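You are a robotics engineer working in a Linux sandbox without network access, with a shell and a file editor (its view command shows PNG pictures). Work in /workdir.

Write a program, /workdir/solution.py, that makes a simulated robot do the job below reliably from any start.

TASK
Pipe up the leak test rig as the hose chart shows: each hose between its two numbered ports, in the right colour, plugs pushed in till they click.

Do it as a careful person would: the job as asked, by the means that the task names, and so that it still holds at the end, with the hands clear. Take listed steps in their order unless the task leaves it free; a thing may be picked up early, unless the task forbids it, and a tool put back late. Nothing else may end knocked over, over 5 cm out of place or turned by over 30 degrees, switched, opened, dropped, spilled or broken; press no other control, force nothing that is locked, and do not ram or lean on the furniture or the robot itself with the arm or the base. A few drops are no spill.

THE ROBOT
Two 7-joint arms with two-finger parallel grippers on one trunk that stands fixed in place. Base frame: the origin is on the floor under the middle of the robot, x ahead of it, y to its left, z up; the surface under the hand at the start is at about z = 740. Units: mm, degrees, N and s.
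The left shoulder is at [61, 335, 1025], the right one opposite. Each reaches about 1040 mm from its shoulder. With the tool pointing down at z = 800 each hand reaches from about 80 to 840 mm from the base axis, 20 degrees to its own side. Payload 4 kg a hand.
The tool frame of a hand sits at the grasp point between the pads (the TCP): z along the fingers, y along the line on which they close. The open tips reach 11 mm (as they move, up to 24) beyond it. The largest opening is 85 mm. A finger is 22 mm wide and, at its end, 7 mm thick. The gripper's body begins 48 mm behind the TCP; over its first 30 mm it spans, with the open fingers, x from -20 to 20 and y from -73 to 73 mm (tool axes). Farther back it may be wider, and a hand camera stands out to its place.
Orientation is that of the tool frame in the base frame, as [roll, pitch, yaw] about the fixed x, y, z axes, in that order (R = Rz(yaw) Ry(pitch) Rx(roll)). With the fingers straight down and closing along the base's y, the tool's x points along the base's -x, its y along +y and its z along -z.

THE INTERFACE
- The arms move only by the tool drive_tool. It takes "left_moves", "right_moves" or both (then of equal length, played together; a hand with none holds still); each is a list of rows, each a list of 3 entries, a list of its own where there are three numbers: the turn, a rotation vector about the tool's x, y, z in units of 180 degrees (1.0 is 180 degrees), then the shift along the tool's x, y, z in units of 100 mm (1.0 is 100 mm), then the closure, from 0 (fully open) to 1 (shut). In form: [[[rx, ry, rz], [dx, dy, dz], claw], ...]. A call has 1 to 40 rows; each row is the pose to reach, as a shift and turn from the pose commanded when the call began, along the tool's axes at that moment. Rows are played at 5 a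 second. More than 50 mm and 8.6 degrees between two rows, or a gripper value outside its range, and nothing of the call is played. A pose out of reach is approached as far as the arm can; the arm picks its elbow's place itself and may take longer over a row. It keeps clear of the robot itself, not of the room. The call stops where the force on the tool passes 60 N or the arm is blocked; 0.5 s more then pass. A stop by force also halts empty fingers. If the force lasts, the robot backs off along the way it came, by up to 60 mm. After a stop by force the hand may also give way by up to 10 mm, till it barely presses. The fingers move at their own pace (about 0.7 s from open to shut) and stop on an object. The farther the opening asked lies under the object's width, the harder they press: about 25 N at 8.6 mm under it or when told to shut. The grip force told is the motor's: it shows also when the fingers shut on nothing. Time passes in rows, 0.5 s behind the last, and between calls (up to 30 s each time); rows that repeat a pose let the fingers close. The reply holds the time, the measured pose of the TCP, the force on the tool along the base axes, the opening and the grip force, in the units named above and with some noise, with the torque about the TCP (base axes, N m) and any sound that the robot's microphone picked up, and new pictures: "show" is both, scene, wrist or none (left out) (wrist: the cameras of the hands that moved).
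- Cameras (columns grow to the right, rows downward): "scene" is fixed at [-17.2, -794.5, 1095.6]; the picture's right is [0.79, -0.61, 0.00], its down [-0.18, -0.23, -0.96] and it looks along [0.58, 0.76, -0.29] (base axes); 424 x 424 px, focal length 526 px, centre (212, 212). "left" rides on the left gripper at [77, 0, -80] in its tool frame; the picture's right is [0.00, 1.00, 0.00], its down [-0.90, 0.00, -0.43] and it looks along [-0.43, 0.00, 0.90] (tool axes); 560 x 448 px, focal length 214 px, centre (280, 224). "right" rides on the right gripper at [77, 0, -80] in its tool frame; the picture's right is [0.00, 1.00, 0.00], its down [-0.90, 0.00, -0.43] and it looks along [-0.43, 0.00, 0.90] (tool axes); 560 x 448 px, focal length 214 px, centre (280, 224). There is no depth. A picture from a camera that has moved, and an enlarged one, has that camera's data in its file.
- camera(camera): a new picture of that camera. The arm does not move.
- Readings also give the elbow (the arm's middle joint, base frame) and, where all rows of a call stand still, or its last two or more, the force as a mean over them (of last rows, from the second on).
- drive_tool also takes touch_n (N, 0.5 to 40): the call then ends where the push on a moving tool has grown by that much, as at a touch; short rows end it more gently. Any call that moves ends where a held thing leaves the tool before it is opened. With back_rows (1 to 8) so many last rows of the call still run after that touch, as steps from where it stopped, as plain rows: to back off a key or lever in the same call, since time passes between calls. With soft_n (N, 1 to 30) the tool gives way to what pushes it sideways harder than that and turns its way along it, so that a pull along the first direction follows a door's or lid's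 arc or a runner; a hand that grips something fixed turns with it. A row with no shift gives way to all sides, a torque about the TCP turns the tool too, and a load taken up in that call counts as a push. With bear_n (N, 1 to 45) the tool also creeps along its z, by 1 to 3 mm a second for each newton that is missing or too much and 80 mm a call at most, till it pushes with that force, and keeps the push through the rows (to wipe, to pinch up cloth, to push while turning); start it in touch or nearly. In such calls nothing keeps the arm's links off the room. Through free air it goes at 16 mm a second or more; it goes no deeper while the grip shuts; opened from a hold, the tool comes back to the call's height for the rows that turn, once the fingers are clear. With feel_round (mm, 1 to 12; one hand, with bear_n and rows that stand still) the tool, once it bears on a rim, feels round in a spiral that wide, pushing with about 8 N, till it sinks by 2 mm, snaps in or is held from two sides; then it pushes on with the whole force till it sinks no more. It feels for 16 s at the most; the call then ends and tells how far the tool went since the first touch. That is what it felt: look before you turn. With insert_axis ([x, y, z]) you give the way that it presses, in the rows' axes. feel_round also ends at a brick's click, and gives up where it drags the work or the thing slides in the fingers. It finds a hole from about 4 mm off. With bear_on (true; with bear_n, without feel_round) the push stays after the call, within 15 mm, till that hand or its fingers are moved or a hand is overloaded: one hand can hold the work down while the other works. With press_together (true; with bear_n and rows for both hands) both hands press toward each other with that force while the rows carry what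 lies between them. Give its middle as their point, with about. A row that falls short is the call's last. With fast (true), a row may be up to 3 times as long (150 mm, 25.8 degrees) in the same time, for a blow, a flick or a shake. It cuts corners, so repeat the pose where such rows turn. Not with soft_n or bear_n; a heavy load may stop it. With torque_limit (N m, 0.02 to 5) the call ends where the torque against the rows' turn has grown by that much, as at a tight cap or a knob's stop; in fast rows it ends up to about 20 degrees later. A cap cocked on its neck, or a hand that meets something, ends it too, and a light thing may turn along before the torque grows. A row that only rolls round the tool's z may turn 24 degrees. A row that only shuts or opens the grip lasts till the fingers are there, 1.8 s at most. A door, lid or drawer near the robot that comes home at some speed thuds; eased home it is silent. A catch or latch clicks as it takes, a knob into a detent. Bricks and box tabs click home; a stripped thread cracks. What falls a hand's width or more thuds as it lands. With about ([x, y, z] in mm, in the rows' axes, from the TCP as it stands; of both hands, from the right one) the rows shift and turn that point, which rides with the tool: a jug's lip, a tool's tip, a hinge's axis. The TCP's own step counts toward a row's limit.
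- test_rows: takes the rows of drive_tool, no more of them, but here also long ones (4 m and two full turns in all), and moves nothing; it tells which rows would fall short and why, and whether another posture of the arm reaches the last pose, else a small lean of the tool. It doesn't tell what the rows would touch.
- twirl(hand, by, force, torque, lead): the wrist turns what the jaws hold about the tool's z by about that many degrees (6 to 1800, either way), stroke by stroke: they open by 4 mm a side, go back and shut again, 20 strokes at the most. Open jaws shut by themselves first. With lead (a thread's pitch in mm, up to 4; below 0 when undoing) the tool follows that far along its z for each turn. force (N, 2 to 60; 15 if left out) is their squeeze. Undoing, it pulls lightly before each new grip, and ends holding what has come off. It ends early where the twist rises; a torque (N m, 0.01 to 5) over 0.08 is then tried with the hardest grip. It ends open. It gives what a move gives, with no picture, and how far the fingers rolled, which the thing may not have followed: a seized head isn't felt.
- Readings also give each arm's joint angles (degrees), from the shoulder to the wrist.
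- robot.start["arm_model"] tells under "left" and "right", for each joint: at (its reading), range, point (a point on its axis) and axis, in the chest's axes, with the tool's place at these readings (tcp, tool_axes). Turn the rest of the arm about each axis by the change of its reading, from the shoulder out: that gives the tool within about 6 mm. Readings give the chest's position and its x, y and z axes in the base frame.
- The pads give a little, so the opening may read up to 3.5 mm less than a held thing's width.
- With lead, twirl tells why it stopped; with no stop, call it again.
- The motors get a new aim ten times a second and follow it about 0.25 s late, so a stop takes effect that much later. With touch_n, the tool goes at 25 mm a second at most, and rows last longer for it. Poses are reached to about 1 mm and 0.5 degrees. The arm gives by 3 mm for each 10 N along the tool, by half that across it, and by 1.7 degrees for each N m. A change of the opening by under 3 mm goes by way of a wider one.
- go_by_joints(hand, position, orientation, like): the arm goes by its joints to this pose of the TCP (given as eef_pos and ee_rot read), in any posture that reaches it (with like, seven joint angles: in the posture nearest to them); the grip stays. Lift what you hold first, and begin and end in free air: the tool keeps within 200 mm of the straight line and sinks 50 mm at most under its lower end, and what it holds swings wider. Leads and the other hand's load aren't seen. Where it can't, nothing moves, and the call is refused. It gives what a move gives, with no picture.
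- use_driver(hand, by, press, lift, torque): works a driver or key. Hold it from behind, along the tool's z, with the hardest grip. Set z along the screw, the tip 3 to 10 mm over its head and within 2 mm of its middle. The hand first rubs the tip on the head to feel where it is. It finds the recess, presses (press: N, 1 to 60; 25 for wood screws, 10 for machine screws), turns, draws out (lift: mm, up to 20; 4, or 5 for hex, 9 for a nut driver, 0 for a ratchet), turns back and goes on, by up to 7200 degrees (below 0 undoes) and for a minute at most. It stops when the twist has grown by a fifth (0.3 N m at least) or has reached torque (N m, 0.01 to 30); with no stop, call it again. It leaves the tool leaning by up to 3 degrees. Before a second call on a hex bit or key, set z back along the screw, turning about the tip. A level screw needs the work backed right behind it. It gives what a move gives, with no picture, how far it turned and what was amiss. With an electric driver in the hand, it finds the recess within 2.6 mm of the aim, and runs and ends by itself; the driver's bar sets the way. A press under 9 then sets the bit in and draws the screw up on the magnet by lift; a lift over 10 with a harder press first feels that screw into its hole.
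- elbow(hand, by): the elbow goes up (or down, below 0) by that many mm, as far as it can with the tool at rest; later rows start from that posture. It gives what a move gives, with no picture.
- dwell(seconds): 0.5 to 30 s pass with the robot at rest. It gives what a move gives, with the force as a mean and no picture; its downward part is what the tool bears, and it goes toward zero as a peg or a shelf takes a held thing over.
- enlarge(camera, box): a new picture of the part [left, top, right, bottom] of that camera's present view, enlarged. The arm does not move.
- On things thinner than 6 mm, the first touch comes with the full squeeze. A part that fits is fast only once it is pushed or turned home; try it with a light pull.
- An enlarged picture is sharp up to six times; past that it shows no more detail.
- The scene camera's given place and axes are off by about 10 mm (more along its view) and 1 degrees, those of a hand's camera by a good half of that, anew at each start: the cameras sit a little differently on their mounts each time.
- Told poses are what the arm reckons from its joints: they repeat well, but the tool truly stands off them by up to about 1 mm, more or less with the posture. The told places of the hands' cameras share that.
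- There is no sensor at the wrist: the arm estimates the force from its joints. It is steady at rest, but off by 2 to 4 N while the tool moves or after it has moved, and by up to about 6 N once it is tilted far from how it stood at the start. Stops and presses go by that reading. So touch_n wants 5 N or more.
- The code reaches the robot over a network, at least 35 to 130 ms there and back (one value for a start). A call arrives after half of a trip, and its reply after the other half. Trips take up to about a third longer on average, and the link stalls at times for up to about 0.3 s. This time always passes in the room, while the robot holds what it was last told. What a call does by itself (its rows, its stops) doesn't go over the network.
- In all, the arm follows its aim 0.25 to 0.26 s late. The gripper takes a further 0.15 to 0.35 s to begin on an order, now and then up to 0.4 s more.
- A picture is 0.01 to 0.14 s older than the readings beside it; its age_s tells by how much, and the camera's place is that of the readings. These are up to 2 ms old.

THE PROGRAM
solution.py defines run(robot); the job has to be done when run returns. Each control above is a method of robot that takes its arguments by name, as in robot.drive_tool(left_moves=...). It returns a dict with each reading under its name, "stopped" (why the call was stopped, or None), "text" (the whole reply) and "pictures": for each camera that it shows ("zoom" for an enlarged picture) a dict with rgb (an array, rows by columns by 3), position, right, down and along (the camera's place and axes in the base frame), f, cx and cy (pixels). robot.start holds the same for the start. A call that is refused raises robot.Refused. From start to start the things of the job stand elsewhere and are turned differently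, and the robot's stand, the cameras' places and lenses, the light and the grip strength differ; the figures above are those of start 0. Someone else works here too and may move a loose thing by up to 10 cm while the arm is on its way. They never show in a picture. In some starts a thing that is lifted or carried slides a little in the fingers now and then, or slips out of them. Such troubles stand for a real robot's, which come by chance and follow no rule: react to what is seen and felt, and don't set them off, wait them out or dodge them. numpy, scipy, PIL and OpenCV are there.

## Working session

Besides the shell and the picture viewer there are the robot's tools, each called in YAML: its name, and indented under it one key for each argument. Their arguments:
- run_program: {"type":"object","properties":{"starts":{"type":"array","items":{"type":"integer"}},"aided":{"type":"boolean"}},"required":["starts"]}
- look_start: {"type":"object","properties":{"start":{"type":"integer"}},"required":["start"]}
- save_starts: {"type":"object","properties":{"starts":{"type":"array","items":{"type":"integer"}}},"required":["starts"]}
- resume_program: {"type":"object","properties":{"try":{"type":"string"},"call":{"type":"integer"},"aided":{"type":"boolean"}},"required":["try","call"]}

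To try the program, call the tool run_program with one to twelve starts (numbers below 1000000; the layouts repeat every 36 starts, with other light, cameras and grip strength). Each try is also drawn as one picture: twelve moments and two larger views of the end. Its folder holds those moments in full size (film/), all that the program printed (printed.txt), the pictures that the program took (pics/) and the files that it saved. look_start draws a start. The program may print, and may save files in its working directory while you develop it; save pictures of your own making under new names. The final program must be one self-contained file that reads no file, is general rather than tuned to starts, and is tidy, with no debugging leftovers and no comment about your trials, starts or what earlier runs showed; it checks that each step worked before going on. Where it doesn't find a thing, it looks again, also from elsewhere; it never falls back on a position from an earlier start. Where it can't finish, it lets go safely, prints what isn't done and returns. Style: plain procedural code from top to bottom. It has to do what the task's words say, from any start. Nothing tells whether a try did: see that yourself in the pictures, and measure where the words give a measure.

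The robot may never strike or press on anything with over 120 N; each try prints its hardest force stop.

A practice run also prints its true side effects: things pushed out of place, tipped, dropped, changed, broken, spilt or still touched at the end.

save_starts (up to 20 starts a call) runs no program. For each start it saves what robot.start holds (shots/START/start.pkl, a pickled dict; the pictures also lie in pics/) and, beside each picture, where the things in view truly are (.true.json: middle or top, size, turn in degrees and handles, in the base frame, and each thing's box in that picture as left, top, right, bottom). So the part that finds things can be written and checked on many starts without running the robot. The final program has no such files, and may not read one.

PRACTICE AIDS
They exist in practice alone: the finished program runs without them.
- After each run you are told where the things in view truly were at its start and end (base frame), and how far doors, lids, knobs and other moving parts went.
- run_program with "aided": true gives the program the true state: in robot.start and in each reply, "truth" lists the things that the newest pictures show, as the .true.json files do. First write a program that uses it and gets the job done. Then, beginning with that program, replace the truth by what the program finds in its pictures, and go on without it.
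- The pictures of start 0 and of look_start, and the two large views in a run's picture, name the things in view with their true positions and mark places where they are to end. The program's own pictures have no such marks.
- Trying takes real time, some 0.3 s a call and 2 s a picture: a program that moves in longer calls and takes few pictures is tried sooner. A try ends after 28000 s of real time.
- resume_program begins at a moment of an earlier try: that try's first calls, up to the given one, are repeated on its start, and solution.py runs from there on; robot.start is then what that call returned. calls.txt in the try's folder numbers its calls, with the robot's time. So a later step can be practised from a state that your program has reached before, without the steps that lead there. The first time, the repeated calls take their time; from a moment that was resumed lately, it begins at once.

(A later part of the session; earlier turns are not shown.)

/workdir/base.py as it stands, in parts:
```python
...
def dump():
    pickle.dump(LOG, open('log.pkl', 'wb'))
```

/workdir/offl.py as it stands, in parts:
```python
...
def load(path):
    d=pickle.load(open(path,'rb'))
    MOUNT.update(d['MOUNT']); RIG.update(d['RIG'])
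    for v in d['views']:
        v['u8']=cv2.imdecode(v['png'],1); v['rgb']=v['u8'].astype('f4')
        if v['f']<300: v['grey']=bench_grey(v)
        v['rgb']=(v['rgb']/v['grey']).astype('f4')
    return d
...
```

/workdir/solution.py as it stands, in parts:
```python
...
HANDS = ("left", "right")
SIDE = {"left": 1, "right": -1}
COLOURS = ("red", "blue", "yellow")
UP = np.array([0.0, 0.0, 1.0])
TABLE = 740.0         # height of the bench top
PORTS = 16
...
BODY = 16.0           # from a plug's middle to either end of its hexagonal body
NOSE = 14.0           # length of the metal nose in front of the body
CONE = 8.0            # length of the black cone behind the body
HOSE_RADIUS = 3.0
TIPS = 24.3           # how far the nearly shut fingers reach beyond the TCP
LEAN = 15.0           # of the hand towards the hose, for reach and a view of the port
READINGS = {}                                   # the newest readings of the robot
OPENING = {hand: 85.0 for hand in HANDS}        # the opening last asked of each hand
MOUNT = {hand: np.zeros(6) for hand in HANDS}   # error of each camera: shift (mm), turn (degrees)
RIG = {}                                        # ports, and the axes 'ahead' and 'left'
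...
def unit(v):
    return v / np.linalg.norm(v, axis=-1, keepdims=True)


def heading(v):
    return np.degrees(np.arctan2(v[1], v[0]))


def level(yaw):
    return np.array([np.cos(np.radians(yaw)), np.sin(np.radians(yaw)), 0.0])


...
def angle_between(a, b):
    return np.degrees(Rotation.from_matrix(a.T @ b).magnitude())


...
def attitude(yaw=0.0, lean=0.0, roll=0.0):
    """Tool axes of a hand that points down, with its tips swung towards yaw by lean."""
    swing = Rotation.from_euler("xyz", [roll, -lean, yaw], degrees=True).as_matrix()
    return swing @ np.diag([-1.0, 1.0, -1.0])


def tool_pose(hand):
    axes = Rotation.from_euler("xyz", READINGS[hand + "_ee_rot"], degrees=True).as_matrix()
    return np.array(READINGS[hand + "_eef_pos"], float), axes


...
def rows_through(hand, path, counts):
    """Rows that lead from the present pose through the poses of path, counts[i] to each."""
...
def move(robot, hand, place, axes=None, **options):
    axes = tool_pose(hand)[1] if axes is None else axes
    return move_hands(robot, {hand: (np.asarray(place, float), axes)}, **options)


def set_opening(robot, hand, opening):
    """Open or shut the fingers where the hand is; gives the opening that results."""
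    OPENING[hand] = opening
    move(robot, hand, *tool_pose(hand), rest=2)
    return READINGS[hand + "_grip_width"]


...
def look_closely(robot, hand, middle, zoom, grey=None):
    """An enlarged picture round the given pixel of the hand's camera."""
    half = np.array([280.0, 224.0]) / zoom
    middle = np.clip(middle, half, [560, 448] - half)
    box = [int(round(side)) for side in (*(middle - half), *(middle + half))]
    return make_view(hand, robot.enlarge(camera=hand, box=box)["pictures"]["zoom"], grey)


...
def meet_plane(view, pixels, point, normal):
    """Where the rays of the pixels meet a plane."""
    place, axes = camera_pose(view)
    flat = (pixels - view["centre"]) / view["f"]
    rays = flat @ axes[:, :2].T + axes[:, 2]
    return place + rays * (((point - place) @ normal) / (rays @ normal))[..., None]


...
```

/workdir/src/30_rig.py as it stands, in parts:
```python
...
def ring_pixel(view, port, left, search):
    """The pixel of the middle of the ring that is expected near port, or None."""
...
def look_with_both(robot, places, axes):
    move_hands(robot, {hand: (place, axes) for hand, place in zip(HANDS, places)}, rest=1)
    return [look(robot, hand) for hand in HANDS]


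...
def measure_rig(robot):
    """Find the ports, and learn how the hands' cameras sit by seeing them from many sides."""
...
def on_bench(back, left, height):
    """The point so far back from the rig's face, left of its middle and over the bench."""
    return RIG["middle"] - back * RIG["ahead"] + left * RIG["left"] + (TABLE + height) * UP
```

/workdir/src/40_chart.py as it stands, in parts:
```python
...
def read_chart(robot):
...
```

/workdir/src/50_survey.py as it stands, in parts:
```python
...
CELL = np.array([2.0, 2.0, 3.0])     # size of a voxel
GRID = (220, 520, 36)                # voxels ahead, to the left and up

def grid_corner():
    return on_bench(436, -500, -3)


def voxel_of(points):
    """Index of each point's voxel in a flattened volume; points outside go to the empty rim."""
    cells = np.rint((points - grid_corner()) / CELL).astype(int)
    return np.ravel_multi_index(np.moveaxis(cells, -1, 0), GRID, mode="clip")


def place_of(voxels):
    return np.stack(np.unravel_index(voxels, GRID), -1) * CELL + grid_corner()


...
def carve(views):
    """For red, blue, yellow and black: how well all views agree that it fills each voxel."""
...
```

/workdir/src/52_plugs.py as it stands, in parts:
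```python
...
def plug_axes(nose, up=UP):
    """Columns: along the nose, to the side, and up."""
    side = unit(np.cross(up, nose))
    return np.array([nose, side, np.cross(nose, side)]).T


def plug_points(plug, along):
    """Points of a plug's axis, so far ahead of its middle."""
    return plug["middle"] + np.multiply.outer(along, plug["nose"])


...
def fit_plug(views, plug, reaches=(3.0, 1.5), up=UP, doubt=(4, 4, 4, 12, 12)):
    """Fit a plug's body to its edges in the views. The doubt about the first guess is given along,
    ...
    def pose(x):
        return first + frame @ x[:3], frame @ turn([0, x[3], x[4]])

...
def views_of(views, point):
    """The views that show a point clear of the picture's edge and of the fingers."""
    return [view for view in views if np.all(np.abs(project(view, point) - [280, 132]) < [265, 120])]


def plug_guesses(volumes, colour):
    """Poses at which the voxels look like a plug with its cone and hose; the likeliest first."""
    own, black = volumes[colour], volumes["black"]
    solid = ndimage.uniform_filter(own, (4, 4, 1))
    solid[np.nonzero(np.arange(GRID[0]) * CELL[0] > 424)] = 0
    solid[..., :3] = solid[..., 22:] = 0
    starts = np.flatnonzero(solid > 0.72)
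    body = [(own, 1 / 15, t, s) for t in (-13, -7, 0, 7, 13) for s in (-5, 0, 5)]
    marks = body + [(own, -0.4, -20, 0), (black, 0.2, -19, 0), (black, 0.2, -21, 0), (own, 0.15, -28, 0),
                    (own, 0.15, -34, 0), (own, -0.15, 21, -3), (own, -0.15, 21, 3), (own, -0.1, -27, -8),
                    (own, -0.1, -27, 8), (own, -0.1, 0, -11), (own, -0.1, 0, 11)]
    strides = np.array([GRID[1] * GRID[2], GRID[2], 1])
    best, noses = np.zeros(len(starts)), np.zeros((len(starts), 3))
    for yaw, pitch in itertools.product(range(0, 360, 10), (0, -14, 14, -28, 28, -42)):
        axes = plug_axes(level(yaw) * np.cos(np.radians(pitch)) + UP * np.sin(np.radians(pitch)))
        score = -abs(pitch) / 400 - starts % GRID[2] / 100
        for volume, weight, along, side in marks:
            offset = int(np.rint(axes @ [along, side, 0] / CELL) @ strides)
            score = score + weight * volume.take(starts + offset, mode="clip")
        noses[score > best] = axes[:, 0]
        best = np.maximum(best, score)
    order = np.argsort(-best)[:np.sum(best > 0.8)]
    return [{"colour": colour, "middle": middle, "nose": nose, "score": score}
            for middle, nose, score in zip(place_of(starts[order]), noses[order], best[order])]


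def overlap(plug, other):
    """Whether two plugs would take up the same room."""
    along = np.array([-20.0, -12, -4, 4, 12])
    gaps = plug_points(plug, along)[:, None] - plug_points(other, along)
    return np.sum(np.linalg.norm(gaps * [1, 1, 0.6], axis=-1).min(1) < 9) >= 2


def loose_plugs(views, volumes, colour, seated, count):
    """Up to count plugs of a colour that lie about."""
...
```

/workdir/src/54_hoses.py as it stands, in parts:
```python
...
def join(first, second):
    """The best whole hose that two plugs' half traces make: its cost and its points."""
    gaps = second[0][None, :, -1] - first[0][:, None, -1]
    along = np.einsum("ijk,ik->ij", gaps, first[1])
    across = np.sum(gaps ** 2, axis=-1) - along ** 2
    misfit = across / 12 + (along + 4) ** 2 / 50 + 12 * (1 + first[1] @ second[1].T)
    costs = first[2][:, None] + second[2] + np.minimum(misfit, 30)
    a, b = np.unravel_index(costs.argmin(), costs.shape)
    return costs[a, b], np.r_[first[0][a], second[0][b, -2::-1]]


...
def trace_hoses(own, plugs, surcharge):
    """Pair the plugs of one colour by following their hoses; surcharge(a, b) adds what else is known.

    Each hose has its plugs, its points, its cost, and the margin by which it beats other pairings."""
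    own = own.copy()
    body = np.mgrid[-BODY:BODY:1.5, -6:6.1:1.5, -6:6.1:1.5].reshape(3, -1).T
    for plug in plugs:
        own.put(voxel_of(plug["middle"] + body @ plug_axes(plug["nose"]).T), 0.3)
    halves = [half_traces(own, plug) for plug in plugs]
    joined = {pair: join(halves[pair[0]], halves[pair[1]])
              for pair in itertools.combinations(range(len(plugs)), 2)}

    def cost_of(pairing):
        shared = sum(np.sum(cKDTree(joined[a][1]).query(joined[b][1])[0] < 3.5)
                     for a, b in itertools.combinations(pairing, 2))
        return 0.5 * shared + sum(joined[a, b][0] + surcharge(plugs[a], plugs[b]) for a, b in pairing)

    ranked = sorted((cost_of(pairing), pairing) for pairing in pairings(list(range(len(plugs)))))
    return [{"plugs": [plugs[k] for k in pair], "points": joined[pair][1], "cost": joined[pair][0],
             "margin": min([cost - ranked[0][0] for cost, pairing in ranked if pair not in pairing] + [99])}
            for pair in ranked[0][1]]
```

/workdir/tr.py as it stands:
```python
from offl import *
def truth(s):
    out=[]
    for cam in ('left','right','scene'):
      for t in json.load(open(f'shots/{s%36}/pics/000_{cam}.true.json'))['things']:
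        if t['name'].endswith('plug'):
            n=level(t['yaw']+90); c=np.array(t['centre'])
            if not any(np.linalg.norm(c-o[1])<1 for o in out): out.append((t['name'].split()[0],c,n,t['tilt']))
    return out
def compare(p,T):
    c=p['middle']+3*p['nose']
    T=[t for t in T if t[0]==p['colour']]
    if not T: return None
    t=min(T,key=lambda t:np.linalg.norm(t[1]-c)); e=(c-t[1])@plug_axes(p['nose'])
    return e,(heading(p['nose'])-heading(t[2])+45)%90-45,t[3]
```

View /workdir/v/a.png

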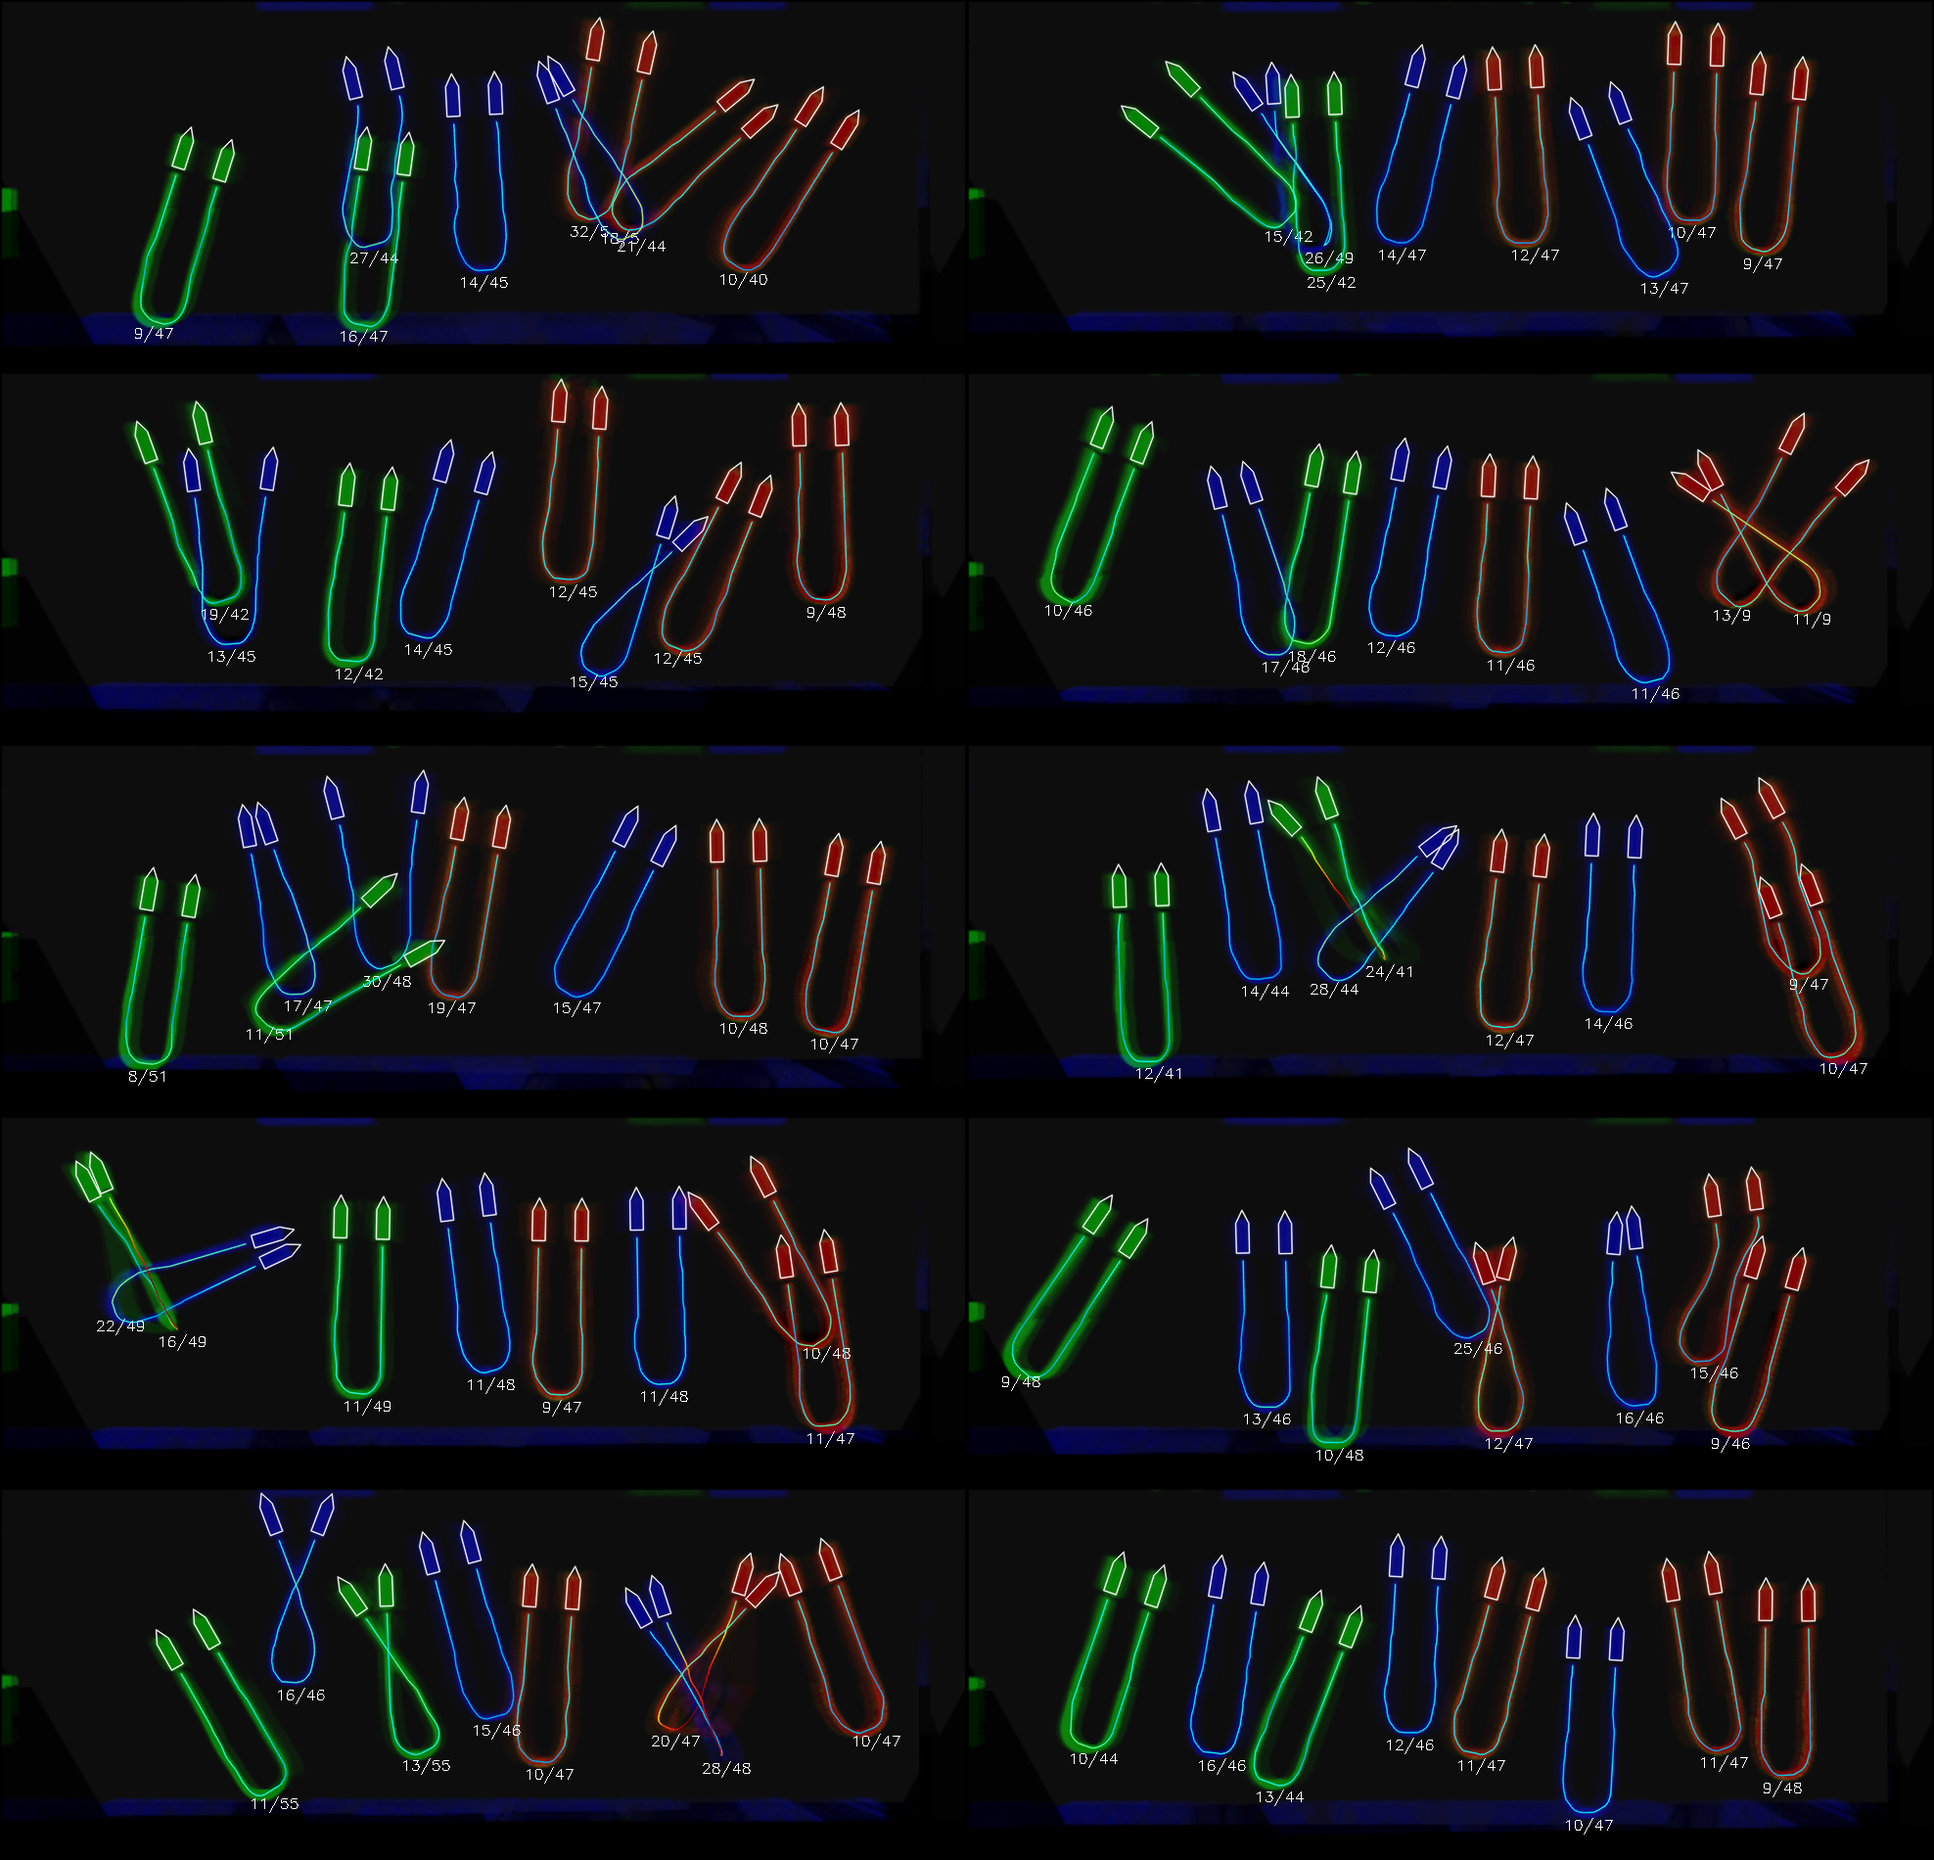

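```bash
cd /workdir
python - <<'E'
p='src/52_plugs.py'; s=open(p).read()
a=s.index('def plug_guesses'); b=s.index('def overlap')
s=s[:a]+'''def plug_likeness(volumes, colour, voxels, nose):
    """How much the voxels look like the middle of a plug with its cone and the start of its hose."""
    own, black = volumes[colour], volumes["black"]
    marks = [(own, 1 / 15, along, side) for along in (-13, -7, 0, 7, 13) for side in (-5, 0, 5)]
    marks += [(own, -0.4, -20, 0), (black, 0.2, -19, 0), (black, 0.2, -21, 0), (own, 0.15, -28, 0),
              (own, 0.15, -34, 0), (own, -0.15, 21, -3), (own, -0.15, 21, 3), (own, -0.1, -27, -8),
              (own, -0.1, -27, 8), (own, -0.1, 0, -11), (own, -0.1, 0, 11)]
    offsets = np.rint([[*mark[2:], 0] for mark in marks] @ plug_axes(nose).T / CELL) @ [GRID[1] * GRID[2], GRID[2], 1]
    return sum(weight * volume.take(voxels + int(offset), mode="clip")
               for (volume, weight, _, _), offset in zip(marks, offsets))


def plug_guesses(volumes, colour):
    """Poses at which the voxels look like a plug; the likeliest first."""
    voxels = np.flatnonzero(ndimage.uniform_filter(volumes[colour], (4, 4, 1)) > 0.72)
    back, _, height = bench_place(place_of(voxels))
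    possible = (back > 10) & (height > 5) & (height < 62)
    voxels, height = voxels[possible], height[possible]
    best, noses = np.zeros(len(voxels)), np.zeros((len(voxels), 3))
    for yaw, pitch in itertools.product(range(0, 360, 10), (0, -14, 14, -28, 28, -42, -56)):
        nose = level(yaw) * np.cos(np.radians(pitch)) + UP * np.sin(np.radians(pitch))
        score = plug_likeness(volumes, colour, voxels, nose) - abs(pitch) / 400 - height / 300
        noses[score > best] = nose
        best = np.maximum(best, score)
    order = np.argsort(-best)[:np.sum(best > 0.8)]
    return [{"colour": colour, "middle": middle, "nose": nose, "score": score}
            for middle, nose, score in zip(place_of(voxels[order]), noses[order], best[order])]


'''+s[b:]
s+='''

def plug_in_port(views, volumes, port):
    """The plug that sticks in a port, with how far it stands 'out' of its seat; or None."""
    middles = RIG["ports"][port] - np.multiply.outer(BODY + np.arange(0, NOSE, 2), RIG["ahead"])
    scores = np.array([plug_likeness(volumes, colour, voxel_of(middles), RIG["ahead"]) for colour in COLOURS])
    colour, place = np.unravel_index(scores.argmax(), scores.shape)
    if scores.max() < 0.8:
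        return None
    plug = {"colour": COLOURS[colour], "middle": middles[place], "nose": RIG["ahead"], "score": scores.max()}
    plug = fit_plug(views_of(views, plug["middle"]), plug, doubt=(4, 0.2, 0.15, 1, 1))
    out = bench_place(plug["middle"])[0] - BODY
    return dict(plug, port=port, out=out) if plug["score"] + plug["support"] > 1.3 else None
'''
open(p,'w').write(s)
p='src/30_rig.py'; s=open(p).read()
s+='''

def bench_place(points):
    """How far points are back from the rig's face, left of its middle and over the bench."""
    offsets = points - on_bench(0, 0, 0)
    return -offsets @ RIG["ahead"], offsets @ RIG["left"], offsets @ UP
'''
open(p,'w').write(s)
p='src/50_survey.py'; s=open(p).read()
s=s.replace("GRID = (220, 520, 36) ","GRID = (220, 520, 42) ").replace("on_bench(436, -500, -3)","on_bench(436, -500, -21)")
open(p,'w').write(s)
p='src/54_hoses.py'; s=open(p).read()
s=s.replace('''    return [{"plugs": [plugs[k] for k in pair], "points": joined[pair][1], "cost": joined[pair][0],
             "margin": min([cost - ranked[0][0] for cost, pairing in ranked if pair not in pairing] + [99])}
            for pair in ranked[0][1]]''','''    return [{"colour": plugs[0]["colour"], "plugs": [plugs[k] for k in pair],
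             "cost": joined[pair][0], "points": ndimage.gaussian_filter1d(joined[pair][1], 0.8, 0, mode="nearest"),
             "margin": min([cost - ranked[0][0] for cost, pairing in ranked if pair not in pairing] + [99])}
            for pair in ranked[0][1]]''')
open(p,'w').write(s)
E
cat > src/56_scene.py <<'E'


# ---------------------------------------------------------------- the whole scene

def obstacles(volumes, plugs, hoses):
    """Balls that fill all that lies on the bench: rows of x, y, z, radius."""
    box = np.r_[np.mgrid[-BODY:BODY + 1:4, -6.5:7:6.5, 0:8:7].reshape(3, -1).T,
                [[along, 0, 2] for along in (-23, -20, 19, 22, 25, 28)]]
    parts = [np.c_[plug["middle"] + box @ plug_axes(plug["nose"]).T, np.where(np.abs(box[:, 0]) > BODY, 2, 1)]
             for plug in plugs]
    for hose in hoses:
        points = np.r_[hose["points"], (hose["points"][1:] + hose["points"][:-1]) / 2]
        parts.append(np.c_[points, np.full(len(points), HOSE_RADIUS)])
    known = np.concatenate(parts + [np.zeros((1, 4))])
    filled = np.max([ndimage.uniform_filter(volumes[colour], (2, 2, 1)) for colour in COLOURS], axis=0)
    rest = place_of(np.flatnonzero(filled > 0.9))
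    back, _, height = bench_place(rest)
    rest = rest[(back > 30) & (height > 2) & (height < 16)]
    rest = rest[cKDTree(known[:, :3] * [1, 1, 0.4]).query(rest * [1, 1, 0.4])[0] > 7]
    return np.r_[known, np.c_[rest, np.ones(len(rest))]]


def understand(views, links, before=None):
    """Plugs and hoses as the views show them. A loose plug that has lain still since the scene before
    is unlikely to belong to one that has been seated since."""
    volumes = carve(views)
    seated = {port: plug for port in range(PORTS) for plug in [plug_in_port(views, volumes, port)] if plug}
    finished = [{a, b} for _, a, b in links if a in seated and b in seated]
    earlier = before["plugs"] if before else []

    def surcharge(first, second):
        ports = {plug["port"] for plug in (first, second) if "port" in plug}
        if any(ports & link for link in finished):
            return 0 if ports in finished else 10
        return 12 * (bool(ports) and first["still"] != second["still"])

    plugs, hoses = [], []
    for colour in COLOURS:
        own = [plug for plug in seated.values() if plug["colour"] == colour]
        count = 2 * sum(link[0] == colour for link in links) - len(own)
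        own += loose_plugs(views, volumes, colour, own, max(count, 0))
        for plug in own:
            plug["still"] = any(np.linalg.norm(plug["middle"] - old["middle"]) < 4 for old in earlier)
        plugs += own
        hoses += trace_hoses(volumes[colour], own, surcharge)
    return {"views": views, "seated": seated, "plugs": plugs, "hoses": hoses,
            "balls": obstacles(volumes, plugs, hoses)}


def survey(robot, links, before=None, shift=0.0):
    """Look over the whole bench with both hands; shift moves the viewpoints sideways."""
    stops = [(195, 235, 0, (330, -110)), (75, 185, 10, (380, -130)),
             (75, 185, 10, (130, -380)), (195, 235, 0, (110, -330))]
    if sum(tool_pose(hand)[0] @ RIG["left"] - RIG["middle"] @ RIG["left"] for hand in HANDS) < 0:
        stops.reverse()
    views = []
    for back, height, lean, lefts in stops:
        views += look_with_both(robot, [on_bench(back, left + shift, height) for left in lefts], attitude(0, lean))
    return understand(views, links, before)
E
cat > src/60_grasps.py <<'E'


# ---------------------------------------------------------------- grasps

SHOULDER = {hand: np.array([61.0, 335.0 * SIDE[hand], 1025.0]) for hand in HANDS}


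def spare_reach(hand, place, axes):
    """How much farther the arm could stretch with the tool at this pose."""
    return 730 - np.linalg.norm(place - 310 * axes[:, 2] - SHOULDER[hand])


def half_sizes(rise, opening):
    """Half the width and half the span of the hand, so far up from its finger tips."""
    return (np.interp(rise, [36, 38, 98, 102], [11, 20, 20, 45]),
            opening / 2 + np.interp(rise, [6, 9, 50], [8, 12, 31]))


def room_for(grasp, balls):
    """The least gap between the hand, with what is between its fingers, and the balls."""
    local = (balls[:, :3] - grasp["place"]) @ grasp["axes"]
    rise = TIPS - local[:, 2]
    width, span = half_sizes(rise + balls[:, 3], grasp["opening"])
    gaps = np.c_[np.abs(local[:, 0]) - width, np.abs(local[:, 1]) - span, -rise]
    gaps = np.linalg.norm(np.maximum(gaps, 0), axis=1) + np.minimum(gaps.max(1), 0)
    return np.min(gaps - balls[:, 3], initial=20)


def clear_of_fixtures(grasp):
    """Whether the hand keeps off the bench and the rig."""
    rise = np.array([0.0, 9, 25, 38, 50, 75, 102])
    width, span = half_sizes(rise, grasp["opening"])
    corners = np.concatenate([np.c_[a * width, b * span, TIPS - rise] for a in (1, -1) for b in (1, -1)])
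    back, left, height = bench_place(grasp["place"] + corners @ grasp["axes"].T)
    at_rig = (back < np.where(height < 10, 9, 3)) & (height < 85)
    return height.min() > 0.5 and not np.any(at_rig & (np.abs(left) < bench_place(RIG["ports"][0])[1] + 60))


def plug_grasps(scene, plug):
    """Ways to grip a plug, the best first. 'room' is the gap to other things."""
    frame = plug_axes(plug["nose"])
    local = (scene["balls"][:, :3] - plug["middle"]) @ frame
    own = (np.abs(local[:, 0] - 3) < 27.5) & (np.abs(local[:, 1:]).max(1) < 7.1) & (scene["balls"][:, 3] < 3)
    own |= np.linalg.norm(local - [-BODY - CONE - 5, 0, 0], axis=1) < 7
    balls = scene["balls"][~own & (np.linalg.norm(local, axis=1) < 130)]
    pitch = np.degrees(np.arcsin(plug["nose"][2]))
    grasps = []
    for along, depth, opening, lean, roll in itertools.product(
            (-3, 1, -7, -11), (4, 1.5, -1), (26, 20), (LEAN, 25, 35), (0, -12, 12)):
        axes = frame @ attitude(0, lean, roll)
        grasp = {"axes": axes, "opening": opening,
                 "place": plug_points(plug, along) - (TIPS - depth) * axes[:, 2]}
        if -30 < lean + pitch < 40 and clear_of_fixtures(grasp):
            room = room_for(grasp, balls)
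            price = (abs(along + 3) / 6 + (4 - depth) / 3 + (26 - opening) / 5 + (lean - LEAN) / 10
                     + abs(roll) / 8 + 1.5 * max(3.5 - room, 0))
            grasps.append(dict(grasp, room=room, price=price))
    return sorted(grasps, key=lambda grasp: grasp["price"])


def hose_grasps(scene, hose, wanted):
    """Ways to grip a hose, the best first; the points near number wanted are preferred."""
    points = hose["points"]
    grasps = []
    for index in range(3, len(points) - 3):
        tangent = unit(points[index + 2] - points[index - 2])
        if abs(tangent[2]) > 0.7:
            continue
        near = scene["balls"][np.linalg.norm(scene["balls"][:, :3] - points[index], axis=1) < 110]
        piece = points[max(index - 4, 0):index + 5]
        balls = near[cKDTree(piece).query(near[:, :3])[0] > 2.9]
        point = np.maximum(points[index], (TABLE + HOSE_RADIUS) * UP - 1e4 * (1 - UP))
        for opening, flip in itertools.product((19, 14), (0, 180)):
            axes = attitude(heading(tangent) + flip)
            depth = min(5.0, point[2] - TABLE - 0.8)
            grasp = {"axes": axes, "opening": opening, "place": point + (TIPS - depth) * UP}
            if clear_of_fixtures(grasp):
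                room = room_for(grasp, balls)
                price = abs(index - wanted) / 4 + (19 - opening) / 4 + 1.5 * max(3.5 - room, 0)
                grasps.append(dict(grasp, room=room, price=price, index=index, tangent=tangent))
    return sorted(grasps, key=lambda grasp: grasp["price"])


def in_reach(robot, hand, poses):
    """Whether the arm can go from where it is through these poses."""
    if min(spare_reach(hand, *pose) for pose in poses) < 0:
        return False
    counts = [int(angle_between(a[1], b[1]) / 25) + 2 for a, b in zip([tool_pose(hand)] + poses, poses)]
    try:
        return "short" not in robot.test_rows(**{hand + "_moves": rows_through(hand, poses, counts)})["text"]
    except robot.Refused:
        return False
E
cat > src/70_handling.py <<'E'


# ---------------------------------------------------------------- handling

def over(grasp, gap):
    """The pose from which the hand goes straight down its fingers to a grasp."""
    return grasp["place"] - gap * grasp["axes"][:, 2], grasp["axes"]


def at_height(place, height):
    return np.array([place[0], place[1], TABLE + height])


def approach(robot, hand, grasp):
    """Bring the hand over a grasp, above all hoses, while the other hand makes room."""
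    other = HANDS[1 - HANDS.index(hand)]
    left = SIDE[other] * max(330, SIDE[other] * bench_place(grasp["place"])[1] + 380)
    high = over(grasp, 135)
    return move_hands(robot, {hand: high, other: (on_bench(195, left, 260), attitude())})


def grip(robot, hand, grasp):
    """Go down to a grasp and shut the fingers; gives the width of what they hold."""
    OPENING[hand] = grasp["opening"]
    if not move(robot, hand, *over(grasp, 30), step=22, rest=2):
        return 0
    move(robot, hand, *over(grasp, 0), step=5, touch_n=9)
    short = (grasp["place"] - tool_pose(hand)[0]) @ grasp["axes"][:, 2]
    if short > 5:
        return 0
    if READINGS["stopped"]:
        move(robot, hand, *over(grasp, max(short, 0) + 1.5))
    return set_opening(robot, hand, 0)


def let_go(robot, hand, opening=24):
    """Open the fingers and lift the hand clear."""
    if OPENING[hand] < opening:
        set_opening(robot, hand, opening)
    place, axes = tool_pose(hand)
    move(robot, hand, place - 25 * axes[:, 2], step=13)
    move(robot, hand, at_height(place - 110 * axes[:, 2], max(165, place[2] - TABLE + 25)))
    OPENING[hand] = 85


def held_plug(hand, plug):
    """A plug as the hand's axes have it."""
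    place, axes = tool_pose(hand)
    return dict(plug, middle=(plug["middle"] - place) @ axes, nose=plug["nose"] @ axes)


def placed_plug(hand, held):
    place, axes = tool_pose(hand)
    return dict(held, middle=place + axes @ held["middle"], nose=axes @ held["nose"])


def tool_for(held, middle):
    """The tool's pose that has the held plug at middle, level and pointing at the rig."""
    axes = plug_axes(RIG["ahead"]) @ plug_axes(held["nose"], np.cross(held["nose"], [0, 1, 0])).T
    return middle - axes @ held["middle"], axes


def before_port(port, gap):
    """Where a plug's middle is when its nose is gap short of the port."""
    return port - (BODY + NOSE + gap) * RIG["ahead"]


def inspect_held(robot, hand, held, grey):
    """Measure how a plug sits in the fingers; gives it and the picture."""
    plug = placed_plug(hand, held)
    view = look_closely(robot, hand, np.array([280, 280]), 3.5, grey)
    up = np.cross(plug["nose"], tool_pose(hand)[1][:, 1])
    plug = fit_plug([view], plug, (6, 3, 1.5, 0.8), up, (2, 1, 1.5, 5, 1))
    return held_plug(hand, plug), view


def insert(robot, hand, held, number, grey):
    """Push the held plug into a port till it clicks."""
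    port = RIG["ports"][number]
    for lift in (0, 0, 3, -3, 6, -6):
        held, view = inspect_held(robot, hand, held, grey)
        pixel = ring_pixel(view, port, RIG["left"], 4)
        if pixel is not None:
            port = meet_plane(view, pixel, port, RIG["ahead"])
        aim = port + lift * UP
        move(robot, hand, *tool_for(held, before_port(aim, 5)), step=6, rest=1)
        move(robot, hand, *tool_for(held, before_port(aim, -NOSE - 5)), step=4, touch_n=20)
        if "snap" in READINGS["text"]:
            return True
        move(robot, hand, *tool_for(held, before_port(port, 12)), step=8, rest=1)
    return False
E
cat > dev.py <<'E'


# ---- development hooks
import os as _os, pickle as _pickle, time as _time
np.set_printoptions(precision=1, suppress=True, linewidth=200)
_T0 = _time.time()
def say(*a):
    with open('say.txt', 'a') as f: print(f"[{READINGS.get('time', 0):.0f}]", *a, file=f)
def pack(v):
    w = {k: v[k] for k in ('hand', 'grey', 'tool', 'told', 'f', 'centre')}
    w['png'] = cv2.imencode('.png', np.clip(v['rgb'] * v['grey'] + .5, 0, 255).astype(np.uint8))[1]
    return w
_N = [0]
def keep(name, views=(), **more):
    _N[0] += 1
    name = '%03d_%s' % (_N[0], name)
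    _pickle.dump(dict(views=[pack(v) for v in views], MOUNT=MOUNT, RIG=RIG, time=READINGS.get('time'), **more), open(name + '.pkl', 'wb'))
    return name
def _extra():
    return [l[:150] for l in READINGS['text'].split('\n') if not l.startswith(('left_', 'right_', 'chest', 'time')) and 'joints allow' not in l and l.strip()]
_move_hands = move_hands
def move_hands(robot, goals, *a, **k):
    ok = _move_hands(robot, goals, *a, **k)
    if not ok:
        say('  short', {h: (np.round(bench_place(g[0]) if RIG else g[0]).tolist(), (tool_pose(h)[0] - g[0]).round(1).tolist(), round(float(angle_between(tool_pose(h)[1], g[1])), 1), READINGS[h + '_ft_force']) for h, g in goals.items()}, _extra())
    elif 'heard' in READINGS['text']: say('  heard', _extra())
    return ok
def pl(p):
    b = bench_place(p['middle'])
    return f"{p['colour'][0]}({b[0]:.0f},{b[1]:.0f},{b[2]:.0f} y{heading(p['nose']):.0f} p{np.degrees(np.arcsin(p['nose'][2])):.0f} {p['score']:.2f}/{p['support']:.2f})" if 'port' not in p else f"{p['colour'][0]}#{p['port'] + 1}(out{p['out']:.1f} {p['score']:.2f}/{p['support']:.2f})"
_understand = understand
def understand(views, links, before=None):
    sc = _understand(views, links, before)
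    name = keep('scene', views, scene={k: v for k, v in sc.items() if k != 'views'}, links=links)
    say(name, 'plugs', len(sc['plugs']), 'seated', [p + 1 for p in sc['seated']], f'real {_time.time() - _T0:.0f} cpu {_time.process_time():.0f}')
    for h in sc['hoses']:
        if not all(p['still'] for p in h['plugs']): say('     ', pl(h['plugs'][0]), pl(h['plugs'][1]), f"c{h['cost']:.0f} m{h['margin']:.0f}")
    return sc
_inspect_held = inspect_held
def inspect_held(robot, hand, held, grey):
    new, view = _inspect_held(robot, hand, held, grey)
    name = keep('held', [view], before=held, after=new)
    fr = plug_axes(held['nose'], np.cross(held['nose'], [0, 1, 0]))
    say(' ', name, 'shift', (new['middle'] - held['middle']) @ fr, 'turn', np.degrees(new['nose'] @ fr)[1:], f"sup {new['support']:.2f} w {READINGS[hand + '_grip_width']}")
    return new, view
_grip = grip
def grip(robot, hand, grasp):
    w = _grip(robot, hand, grasp)
    say('  grip', hand, np.round(bench_place(grasp['place'])), f"open {grasp['opening']} room {grasp['room']:.1f} price {grasp['price']:.1f} -> {w}")
    return w
def snap(robot, name, box=None):
    r = robot.enlarge(camera='scene', box=box)['pictures']['zoom'] if box else robot.camera(camera='scene')['pictures']['scene']
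    _N[0] += 1
    cv2.imwrite('%03d_%s.png' % (_N[0], name), np.asarray(r['rgb'])[..., ::-1])
E
cat > e6.py <<'E'

def run(robot):
    READINGS.update(robot.start)
    measure_rig(robot)
    links = read_chart(robot)
    scene = survey(robot, links)
    def box_at(back,left,h,half=75):
        p=robot.start['pictures']['scene']; d=on_bench(back,left,h)-np.array(p['position'])
        u=d@np.array(p['right'])/(d@np.array(p['along']))*p['f']+p['cx']; v=d@np.array(p['down'])/(d@np.array(p['along']))*p['f']+p['cy']
        u,v=np.clip([u,v],half,424-half)
        return [int(u-half),int(v-half),int(u+half),int(v+half)]
    # park every hose but the leftmost by lifting it at the bend
    for k in (1,2,3):
        hose = sorted(scene['hoses'], key=lambda h: -bench_place(h['points'])[1].mean())[k]
        lane = bench_place(hose['points'])[1].mean()
        hand = 'left' if lane > 0 else 'right'
        g = [g for g in hose_grasps(scene, hose, 33) if -135 < heading(-g['axes'][:, 0]) < 45][0]
        approach(robot, hand, g); grip(robot, hand, g)
        axes = attitude(-90)
        b0 = bench_place(g['place'])[0]
        H = {1: 240, 2: 130, 3: 45}[k]
        move(robot, hand, on_bench(b0, lane, H), axes, step=30, rest=2); snap(robot, 'up', box_at(250, lane, 100))
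        if k == 1:
            move(robot, hand, on_bench(290, lane, 200), step=25); snap(robot, 'mid', box_at(250, lane, 100))
            move(robot, hand, on_bench(345, lane, 120), step=25); snap(robot, 'mid', box_at(250, lane, 100))
        move(robot, hand, on_bench(378, lane, 28), step=25, rest=1); snap(robot, 'down', box_at(250, lane, 100))
        let_go(robot, hand)
    scene = survey(robot, links, scene)
    for colour, a, b in links[:2]:
        hose = max((h for h in scene['hoses'] if h['colour'] == colour and not any('port' in p for p in h['plugs'])), key=lambda h: bench_place(h['points'])[1].mean())
        plug = max(hose['plugs'], key=lambda p: p['middle'][1])
        for port in (a, b):
            hand = 'left'
            g = plug_grasps(scene, plug)[0]
            approach(robot, hand, g); grip(robot, hand, g)
            held = held_plug(hand, plug)
            P = RIG['ports'][port]; L = bench_place(P)[1]
            b0, l0, _ = bench_place(plug['middle'])
            if port == a:
                move(robot, hand, *tool_for(held, on_bench(max(b0, 170), l0, 270)), step=35)
                move(robot, hand, *tool_for(held, on_bench(170, L, 270)), step=35, rest=2); snap(robot, 'hang', box_at(150, L, 120))
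                move(robot, hand, *tool_for(held, on_bench(170, L, 170)), step=25); snap(robot, 'low1', box_at(150, L, 120))
                move(robot, hand, *tool_for(held, on_bench(150, L, 90)), step=25); snap(robot, 'low2', box_at(150, L, 120))
                move(robot, hand, *tool_for(held, on_bench(50, L, 65)), step=25)
            else:
                move(robot, hand, *tool_for(held, on_bench(max(b0, 60), l0, 70)), step=25)
                move(robot, hand, *tool_for(held, on_bench(50, L, 70)), step=25)
            move(robot, hand, *tool_for(held, before_port(P, 12)), step=15, rest=1)
            say('inserted', insert(robot, hand, held, port, scene['views'][0]['grey']))
            let_go(robot, hand)
            scene = survey(robot, links, scene)
            if port == a:
                hose = [h for h in scene['hoses'] if any(p.get('port') == a for p in h['plugs'])][0]
                plug = [p for p in hose['plugs'] if 'port' not in p][0]
E
cat src/*.py dev.py e6.py > solution.py && python -c "import ast;ast.parse(open('solution.py').read())" && cat > t1.py <<'E'
from tr import *
links=[('yellow', 0, 2), ('yellow', 1, 3), ('blue', 4, 8), ('blue', 5, 7), ('blue', 6, 9), ('red', 10, 13), ('red', 11, 14), ('red', 12, 15)]
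for s in (2,29,32):
    d=load(f'runs/008_start{s}/survey.pkl')
    views=[d['views'][i] for i in (0,1,2,3,4,6,7,9)]
    t=time.time(); sc=understand(views,links); print(s,time.time()-t,len(sc['plugs']),sc['seated'].keys(),len(sc['balls']),(sc['balls'][:,3]==1).sum()-16*54)
    t=time.time()
    for h in sc['hoses']:
        G=[plug_grasps(sc,p) for p in h['plugs']]; hg=hose_grasps(sc,h,33)
        print(h['colour'],[(round(g[0]['room'],1),round(g[0]['price'],1)) if g else None for g in G],hg[0]['index'],round(hg[0]['room'],1),round(hg[0]['price'],1))
    print(time.time()-t)
E
python t1.py | sed 's/np.float64//g'
```

```text
2 4.088048934936523 16 dict_keys([]) 2125 68
red [((10.7), 0.0), ((4.1), 0.8)] 29 4.5 1.0
red [((3.7), 0.0), ((4.2), 0.0)] 21 6.5 3.0
red [((18.4), 0.0), ((9.7), 0.0)] 12 3.8 5.2
blue [((10.6), 0.0), ((10.5), 0.0)] 29 6.5 1.0
blue [((10.6), 0.0), ((10.7), 0.0)] 30 -0.9 7.4
blue [((-5.4), (16.6)), ((-5.1), (17.4))] 29 4.8 1.0
yellow [((-0.1), (8.6)), ((1.0), (6.9))] 29 3.8 1.0
yellow [((10.8), 0.0), ((10.1), 0.0)] 26 6.8 1.8
0.9099338054656982
29 4.239166498184204 16 dict_keys([]) 2080 23
red [((10.7), 0.0), ((10.8), 0.0)] 29 5.9 1.0
red [((11.7), 0.8), ((1.5), (8.2))] 29 5.8 1.0
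red [((-1.2), (11.6)), ((-6.1), (19.4))] 30 1.9 3.1
blue [((-4.0), (16.3)), ((-0.5), (10.1))] 37 3.6 1.0
blue [((10.8), 0.0), ((10.8), 0.0)] 29 4.9 1.0
blue [((10.4), 0.0), ((10.0), 0.0)] 29 5.1 1.0
yellow [((10.6), 0.0), ((10.3), 0.0)] 28 5.6 1.2
yellow [((3.5), 3.8), ((3.7), 3.8)] 29 5.2 1.0
0.8583149909973145
32 4.630092620849609 16 dict_keys([]) 2123 66
red [((10.8), 0.0), ((11.1), 0.0)] 29 6.3 1.0
red [((10.8), 0.0), ((10.9), 0.0)] 29 6.4 1.0
red [((10.8), 0.0), ((10.7), 0.0)] 29 4.6 1.0
blue [((10.8), 0.0), ((10.6), 0.0)] 29 5.6 1.0
blue [((10.5), 0.0), ((10.6), 0.0)] 29 5.6 1.0
blue [((10.9), 0.0), ((10.9), 0.0)] 40 7.1 1.8
yellow [((11.4), 0.0), ((10.6), 0.0)] 29 4.7 1.0
yellow [((10.6), 0.0), ((10.2), 0.0)] 29 5.1 1.0
0.8574113845825195
```

```bash
cd /workdir && ls src && cat > t1.py <<'E'
from tr import *
links=[('yellow', 0, 2), ('yellow', 1, 3), ('blue', 4, 8), ('blue', 5, 7), ('blue', 6, 9), ('red', 10, 13), ('red', 11, 14), ('red', 12, 15)]
d=load(f'runs/008_start32/survey.pkl')
views=[d['views'][i] for i in (0,1,2,3,4,6,7,9)]
sc=understand(views,links)
h=sc['hoses'][1]
print(len(h['points']), np.array(bench_place(h['points'][27:40])).round(1))
print([(g['index'],round(float(g['room']),1)) for g in hose_grasps(sc,h,33) if g['opening']==19][:24:2])
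B=sc['balls']; n=np.linalg.norm(B[:,:3]-h['points'][33],axis=1)<22
print(np.c_[np.array(bench_place(B[n&(B[:,3]==1),:3])).T].round(0))
E
python t1.py
```

```text
00_head.py
10_motion.py
20_camera.py
30_rig.py
40_chart.py
50_survey.py
52_plugs.py
54_hoses.py
56_scene.py
60_grasps.py
70_handling.py
69 [[ 257.3  261.8  265.9  269.7  272.9  275.6  277.4  277.1  274.6  271.4  267.8  263.5  259. ]
 [-243.6 -245.8 -248.5 -251.7 -255.4 -259.6 -264.2 -270.5 -278.5 -284.1 -287.5 -290.  -291.9]
 [   4.1    4.     3.7    3.1    2.5    2.2    2.1    1.9    1.7    1.6    1.6    1.7    2.4]]
[(29, 6.4), (28, 8.8), (27, 9.4), (26, 9.8), (25, 10.2), (24, 10.4), (30, 2.4), (23, 10.4), (22, 10.4), (21, 10.6), (20, 10.7), (46, 3.8)]
[]
```

```bash
cd /workdir && python - <<'E'
p='src/54_hoses.py'; s=open(p).read()
s=s.replace('''    return costs[a, b], np.r_[first[0][a], second[0][b, -2::-1]]
''','''    points = ndimage.gaussian_filter1d(np.r_[first[0][a], second[0][b, -2::-1]], 0.8, 0, mode="nearest")
    run = np.r_[0, np.cumsum(np.linalg.norm(np.diff(points, axis=0), axis=1))]
    even = np.linspace(0, run[-1], len(points))
    return costs[a, b], np.array([np.interp(even, run, values) for values in points.T]).T
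''')
s=s.replace('''    return [{"colour": plugs[0]["colour"], "plugs": [plugs[k] for k in pair],
             "cost": joined[pair][0], "points": ndimage.gaussian_filter1d(joined[pair][1], 0.8, 0, mode="nearest"),
''','''    return [{"colour": plugs[0]["colour"], "plugs": [plugs[k] for k in pair],
             "cost": joined[pair][0], "points": joined[pair][1],
''')
open(p,'w').write(s)
E
cat > t1.py <<'E'
from tr import *
links=[('yellow', 0, 2), ('yellow', 1, 3), ('blue', 4, 8), ('blue', 5, 7), ('blue', 6, 9), ('red', 10, 13), ('red', 11, 14), ('red', 12, 15)]
d=load(f'runs/008_start32/survey.pkl')
views=[d['views'][i] for i in (0,1,2,3,4,6,7,9)]
sc=understand(views,links)
for h in sc['hoses']:
    P=np.r_[plug_points(h['plugs'][0],np.array([-24.])),h['points'][1:-1],plug_points(h['plugs'][1],np.array([-24.]))]
    P=ndimage.gaussian_filter1d(P,0.5,0,mode='nearest')
    g=hose_grasps(sc,h,34)[0]
    print(h['colour'],np.linalg.norm(np.diff(P[:,:2],axis=0),axis=1).sum().round(1),g['index'],round(float(g['room']),1), np.ptp(np.r_[h['points'],[p['middle'] for p in h['plugs']]]@unit(h['plugs'][0]['nose']+h['plugs'][1]['nose'])).round(1))
E
python t1.py; sed -i 's/hose_grasps(scene, hose, 33)/hose_grasps(scene, hose, 34)/' e6.py; cat src/*.py dev.py e6.py > solution.py
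```

```text
red 343.3 34 5.5 182.1
red 342.7 34 5.8 182.3
red 343.9 34 7.2 181.3
blue 342.0 34 6.2 181.0
blue 345.9 34 6.3 182.7
blue 343.6 34 6.6 181.2
yellow 340.1 32 5.5 180.9
yellow 347.5 34 7.4 182.6
```

run_program:
  starts: [32]

```text
start 32: the program ran to its end; ended at 249 s after 212 calls; force stops 0; side effects: none; picture: runs/009_start32/film.png
truly, at the start (base frame, mm): yellow hose middle [392.0, 343.0, 744.0]; yellow hose plug middle [505.0, 330.0, 748.0], turned -108.0 degrees; yellow hose plug middle [491.0, 287.0, 748.0], turned -108.0 degrees; yellow hose middle [352.0, 139.0, 744.0]; yellow hose plug middle [464.0, 119.0, 748.0], turned -112.0 degrees; yellow hose plug middle [447.0, 76.0, 748.0], turned -112.0 degrees; blue hose middle [388.0, 216.0, 744.0]; blue hose plug middle [501.0, 220.0, 748.0], turned -100.0 degrees; blue hose plug middle [494.0, 175.0, 748.0], turned -100.0 degrees; blue hose middle [411.0, 11.0, 744.0]; blue hose plug middle [524.0, 27.0, 748.0], turned -93.0 degrees; blue hose plug middle [521.0, -18.0, 748.0], turned -93.0 degrees; blue hose middle [324.0, -180.0, 744.0]; blue hose plug middle [436.0, -163.0, 748.0], turned -93.0 degrees; blue hose plug middle [434.0, -209.0, 748.0], turned -93.0 degrees; red hose middle [386.0, -72.0, 744.0]
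truly, at the end (base frame, mm): yellow hose middle [470.0, 239.0, 757.0]; yellow hose plug middle [580.0, 283.0, 770.0], turned -90.0 degrees; yellow hose plug middle [580.0, 194.0, 770.0], turned -91.0 degrees; yellow hose middle [470.0, 202.0, 758.0]; yellow hose plug middle [579.0, 241.0, 770.0], turned -90.0 degrees; yellow hose plug middle [580.0, 152.0, 770.0], turned -90.0 degrees; blue hose middle [259.0, 254.0, 686.0]; blue hose plug middle [387.0, 299.0, 747.0], turned 85.0 degrees; blue hose middle [286.0, 11.0, 744.0]; blue hose plug middle [396.0, 60.0, 748.0], turned -83.0 degrees; blue hose plug middle [397.0, -36.0, 748.0], turned -95.0 degrees; blue hose middle [324.0, -180.0, 744.0]; blue hose plug middle [436.0, -163.0, 748.0], turned -93.0 degrees; blue hose plug middle [434.0, -209.0, 748.0], turned -93.0 degrees; red hose middle [385.0, -74.0, 744.0]; red hose plug middle [499.0, -79.0, 748.0], turned -105.0 degrees
```

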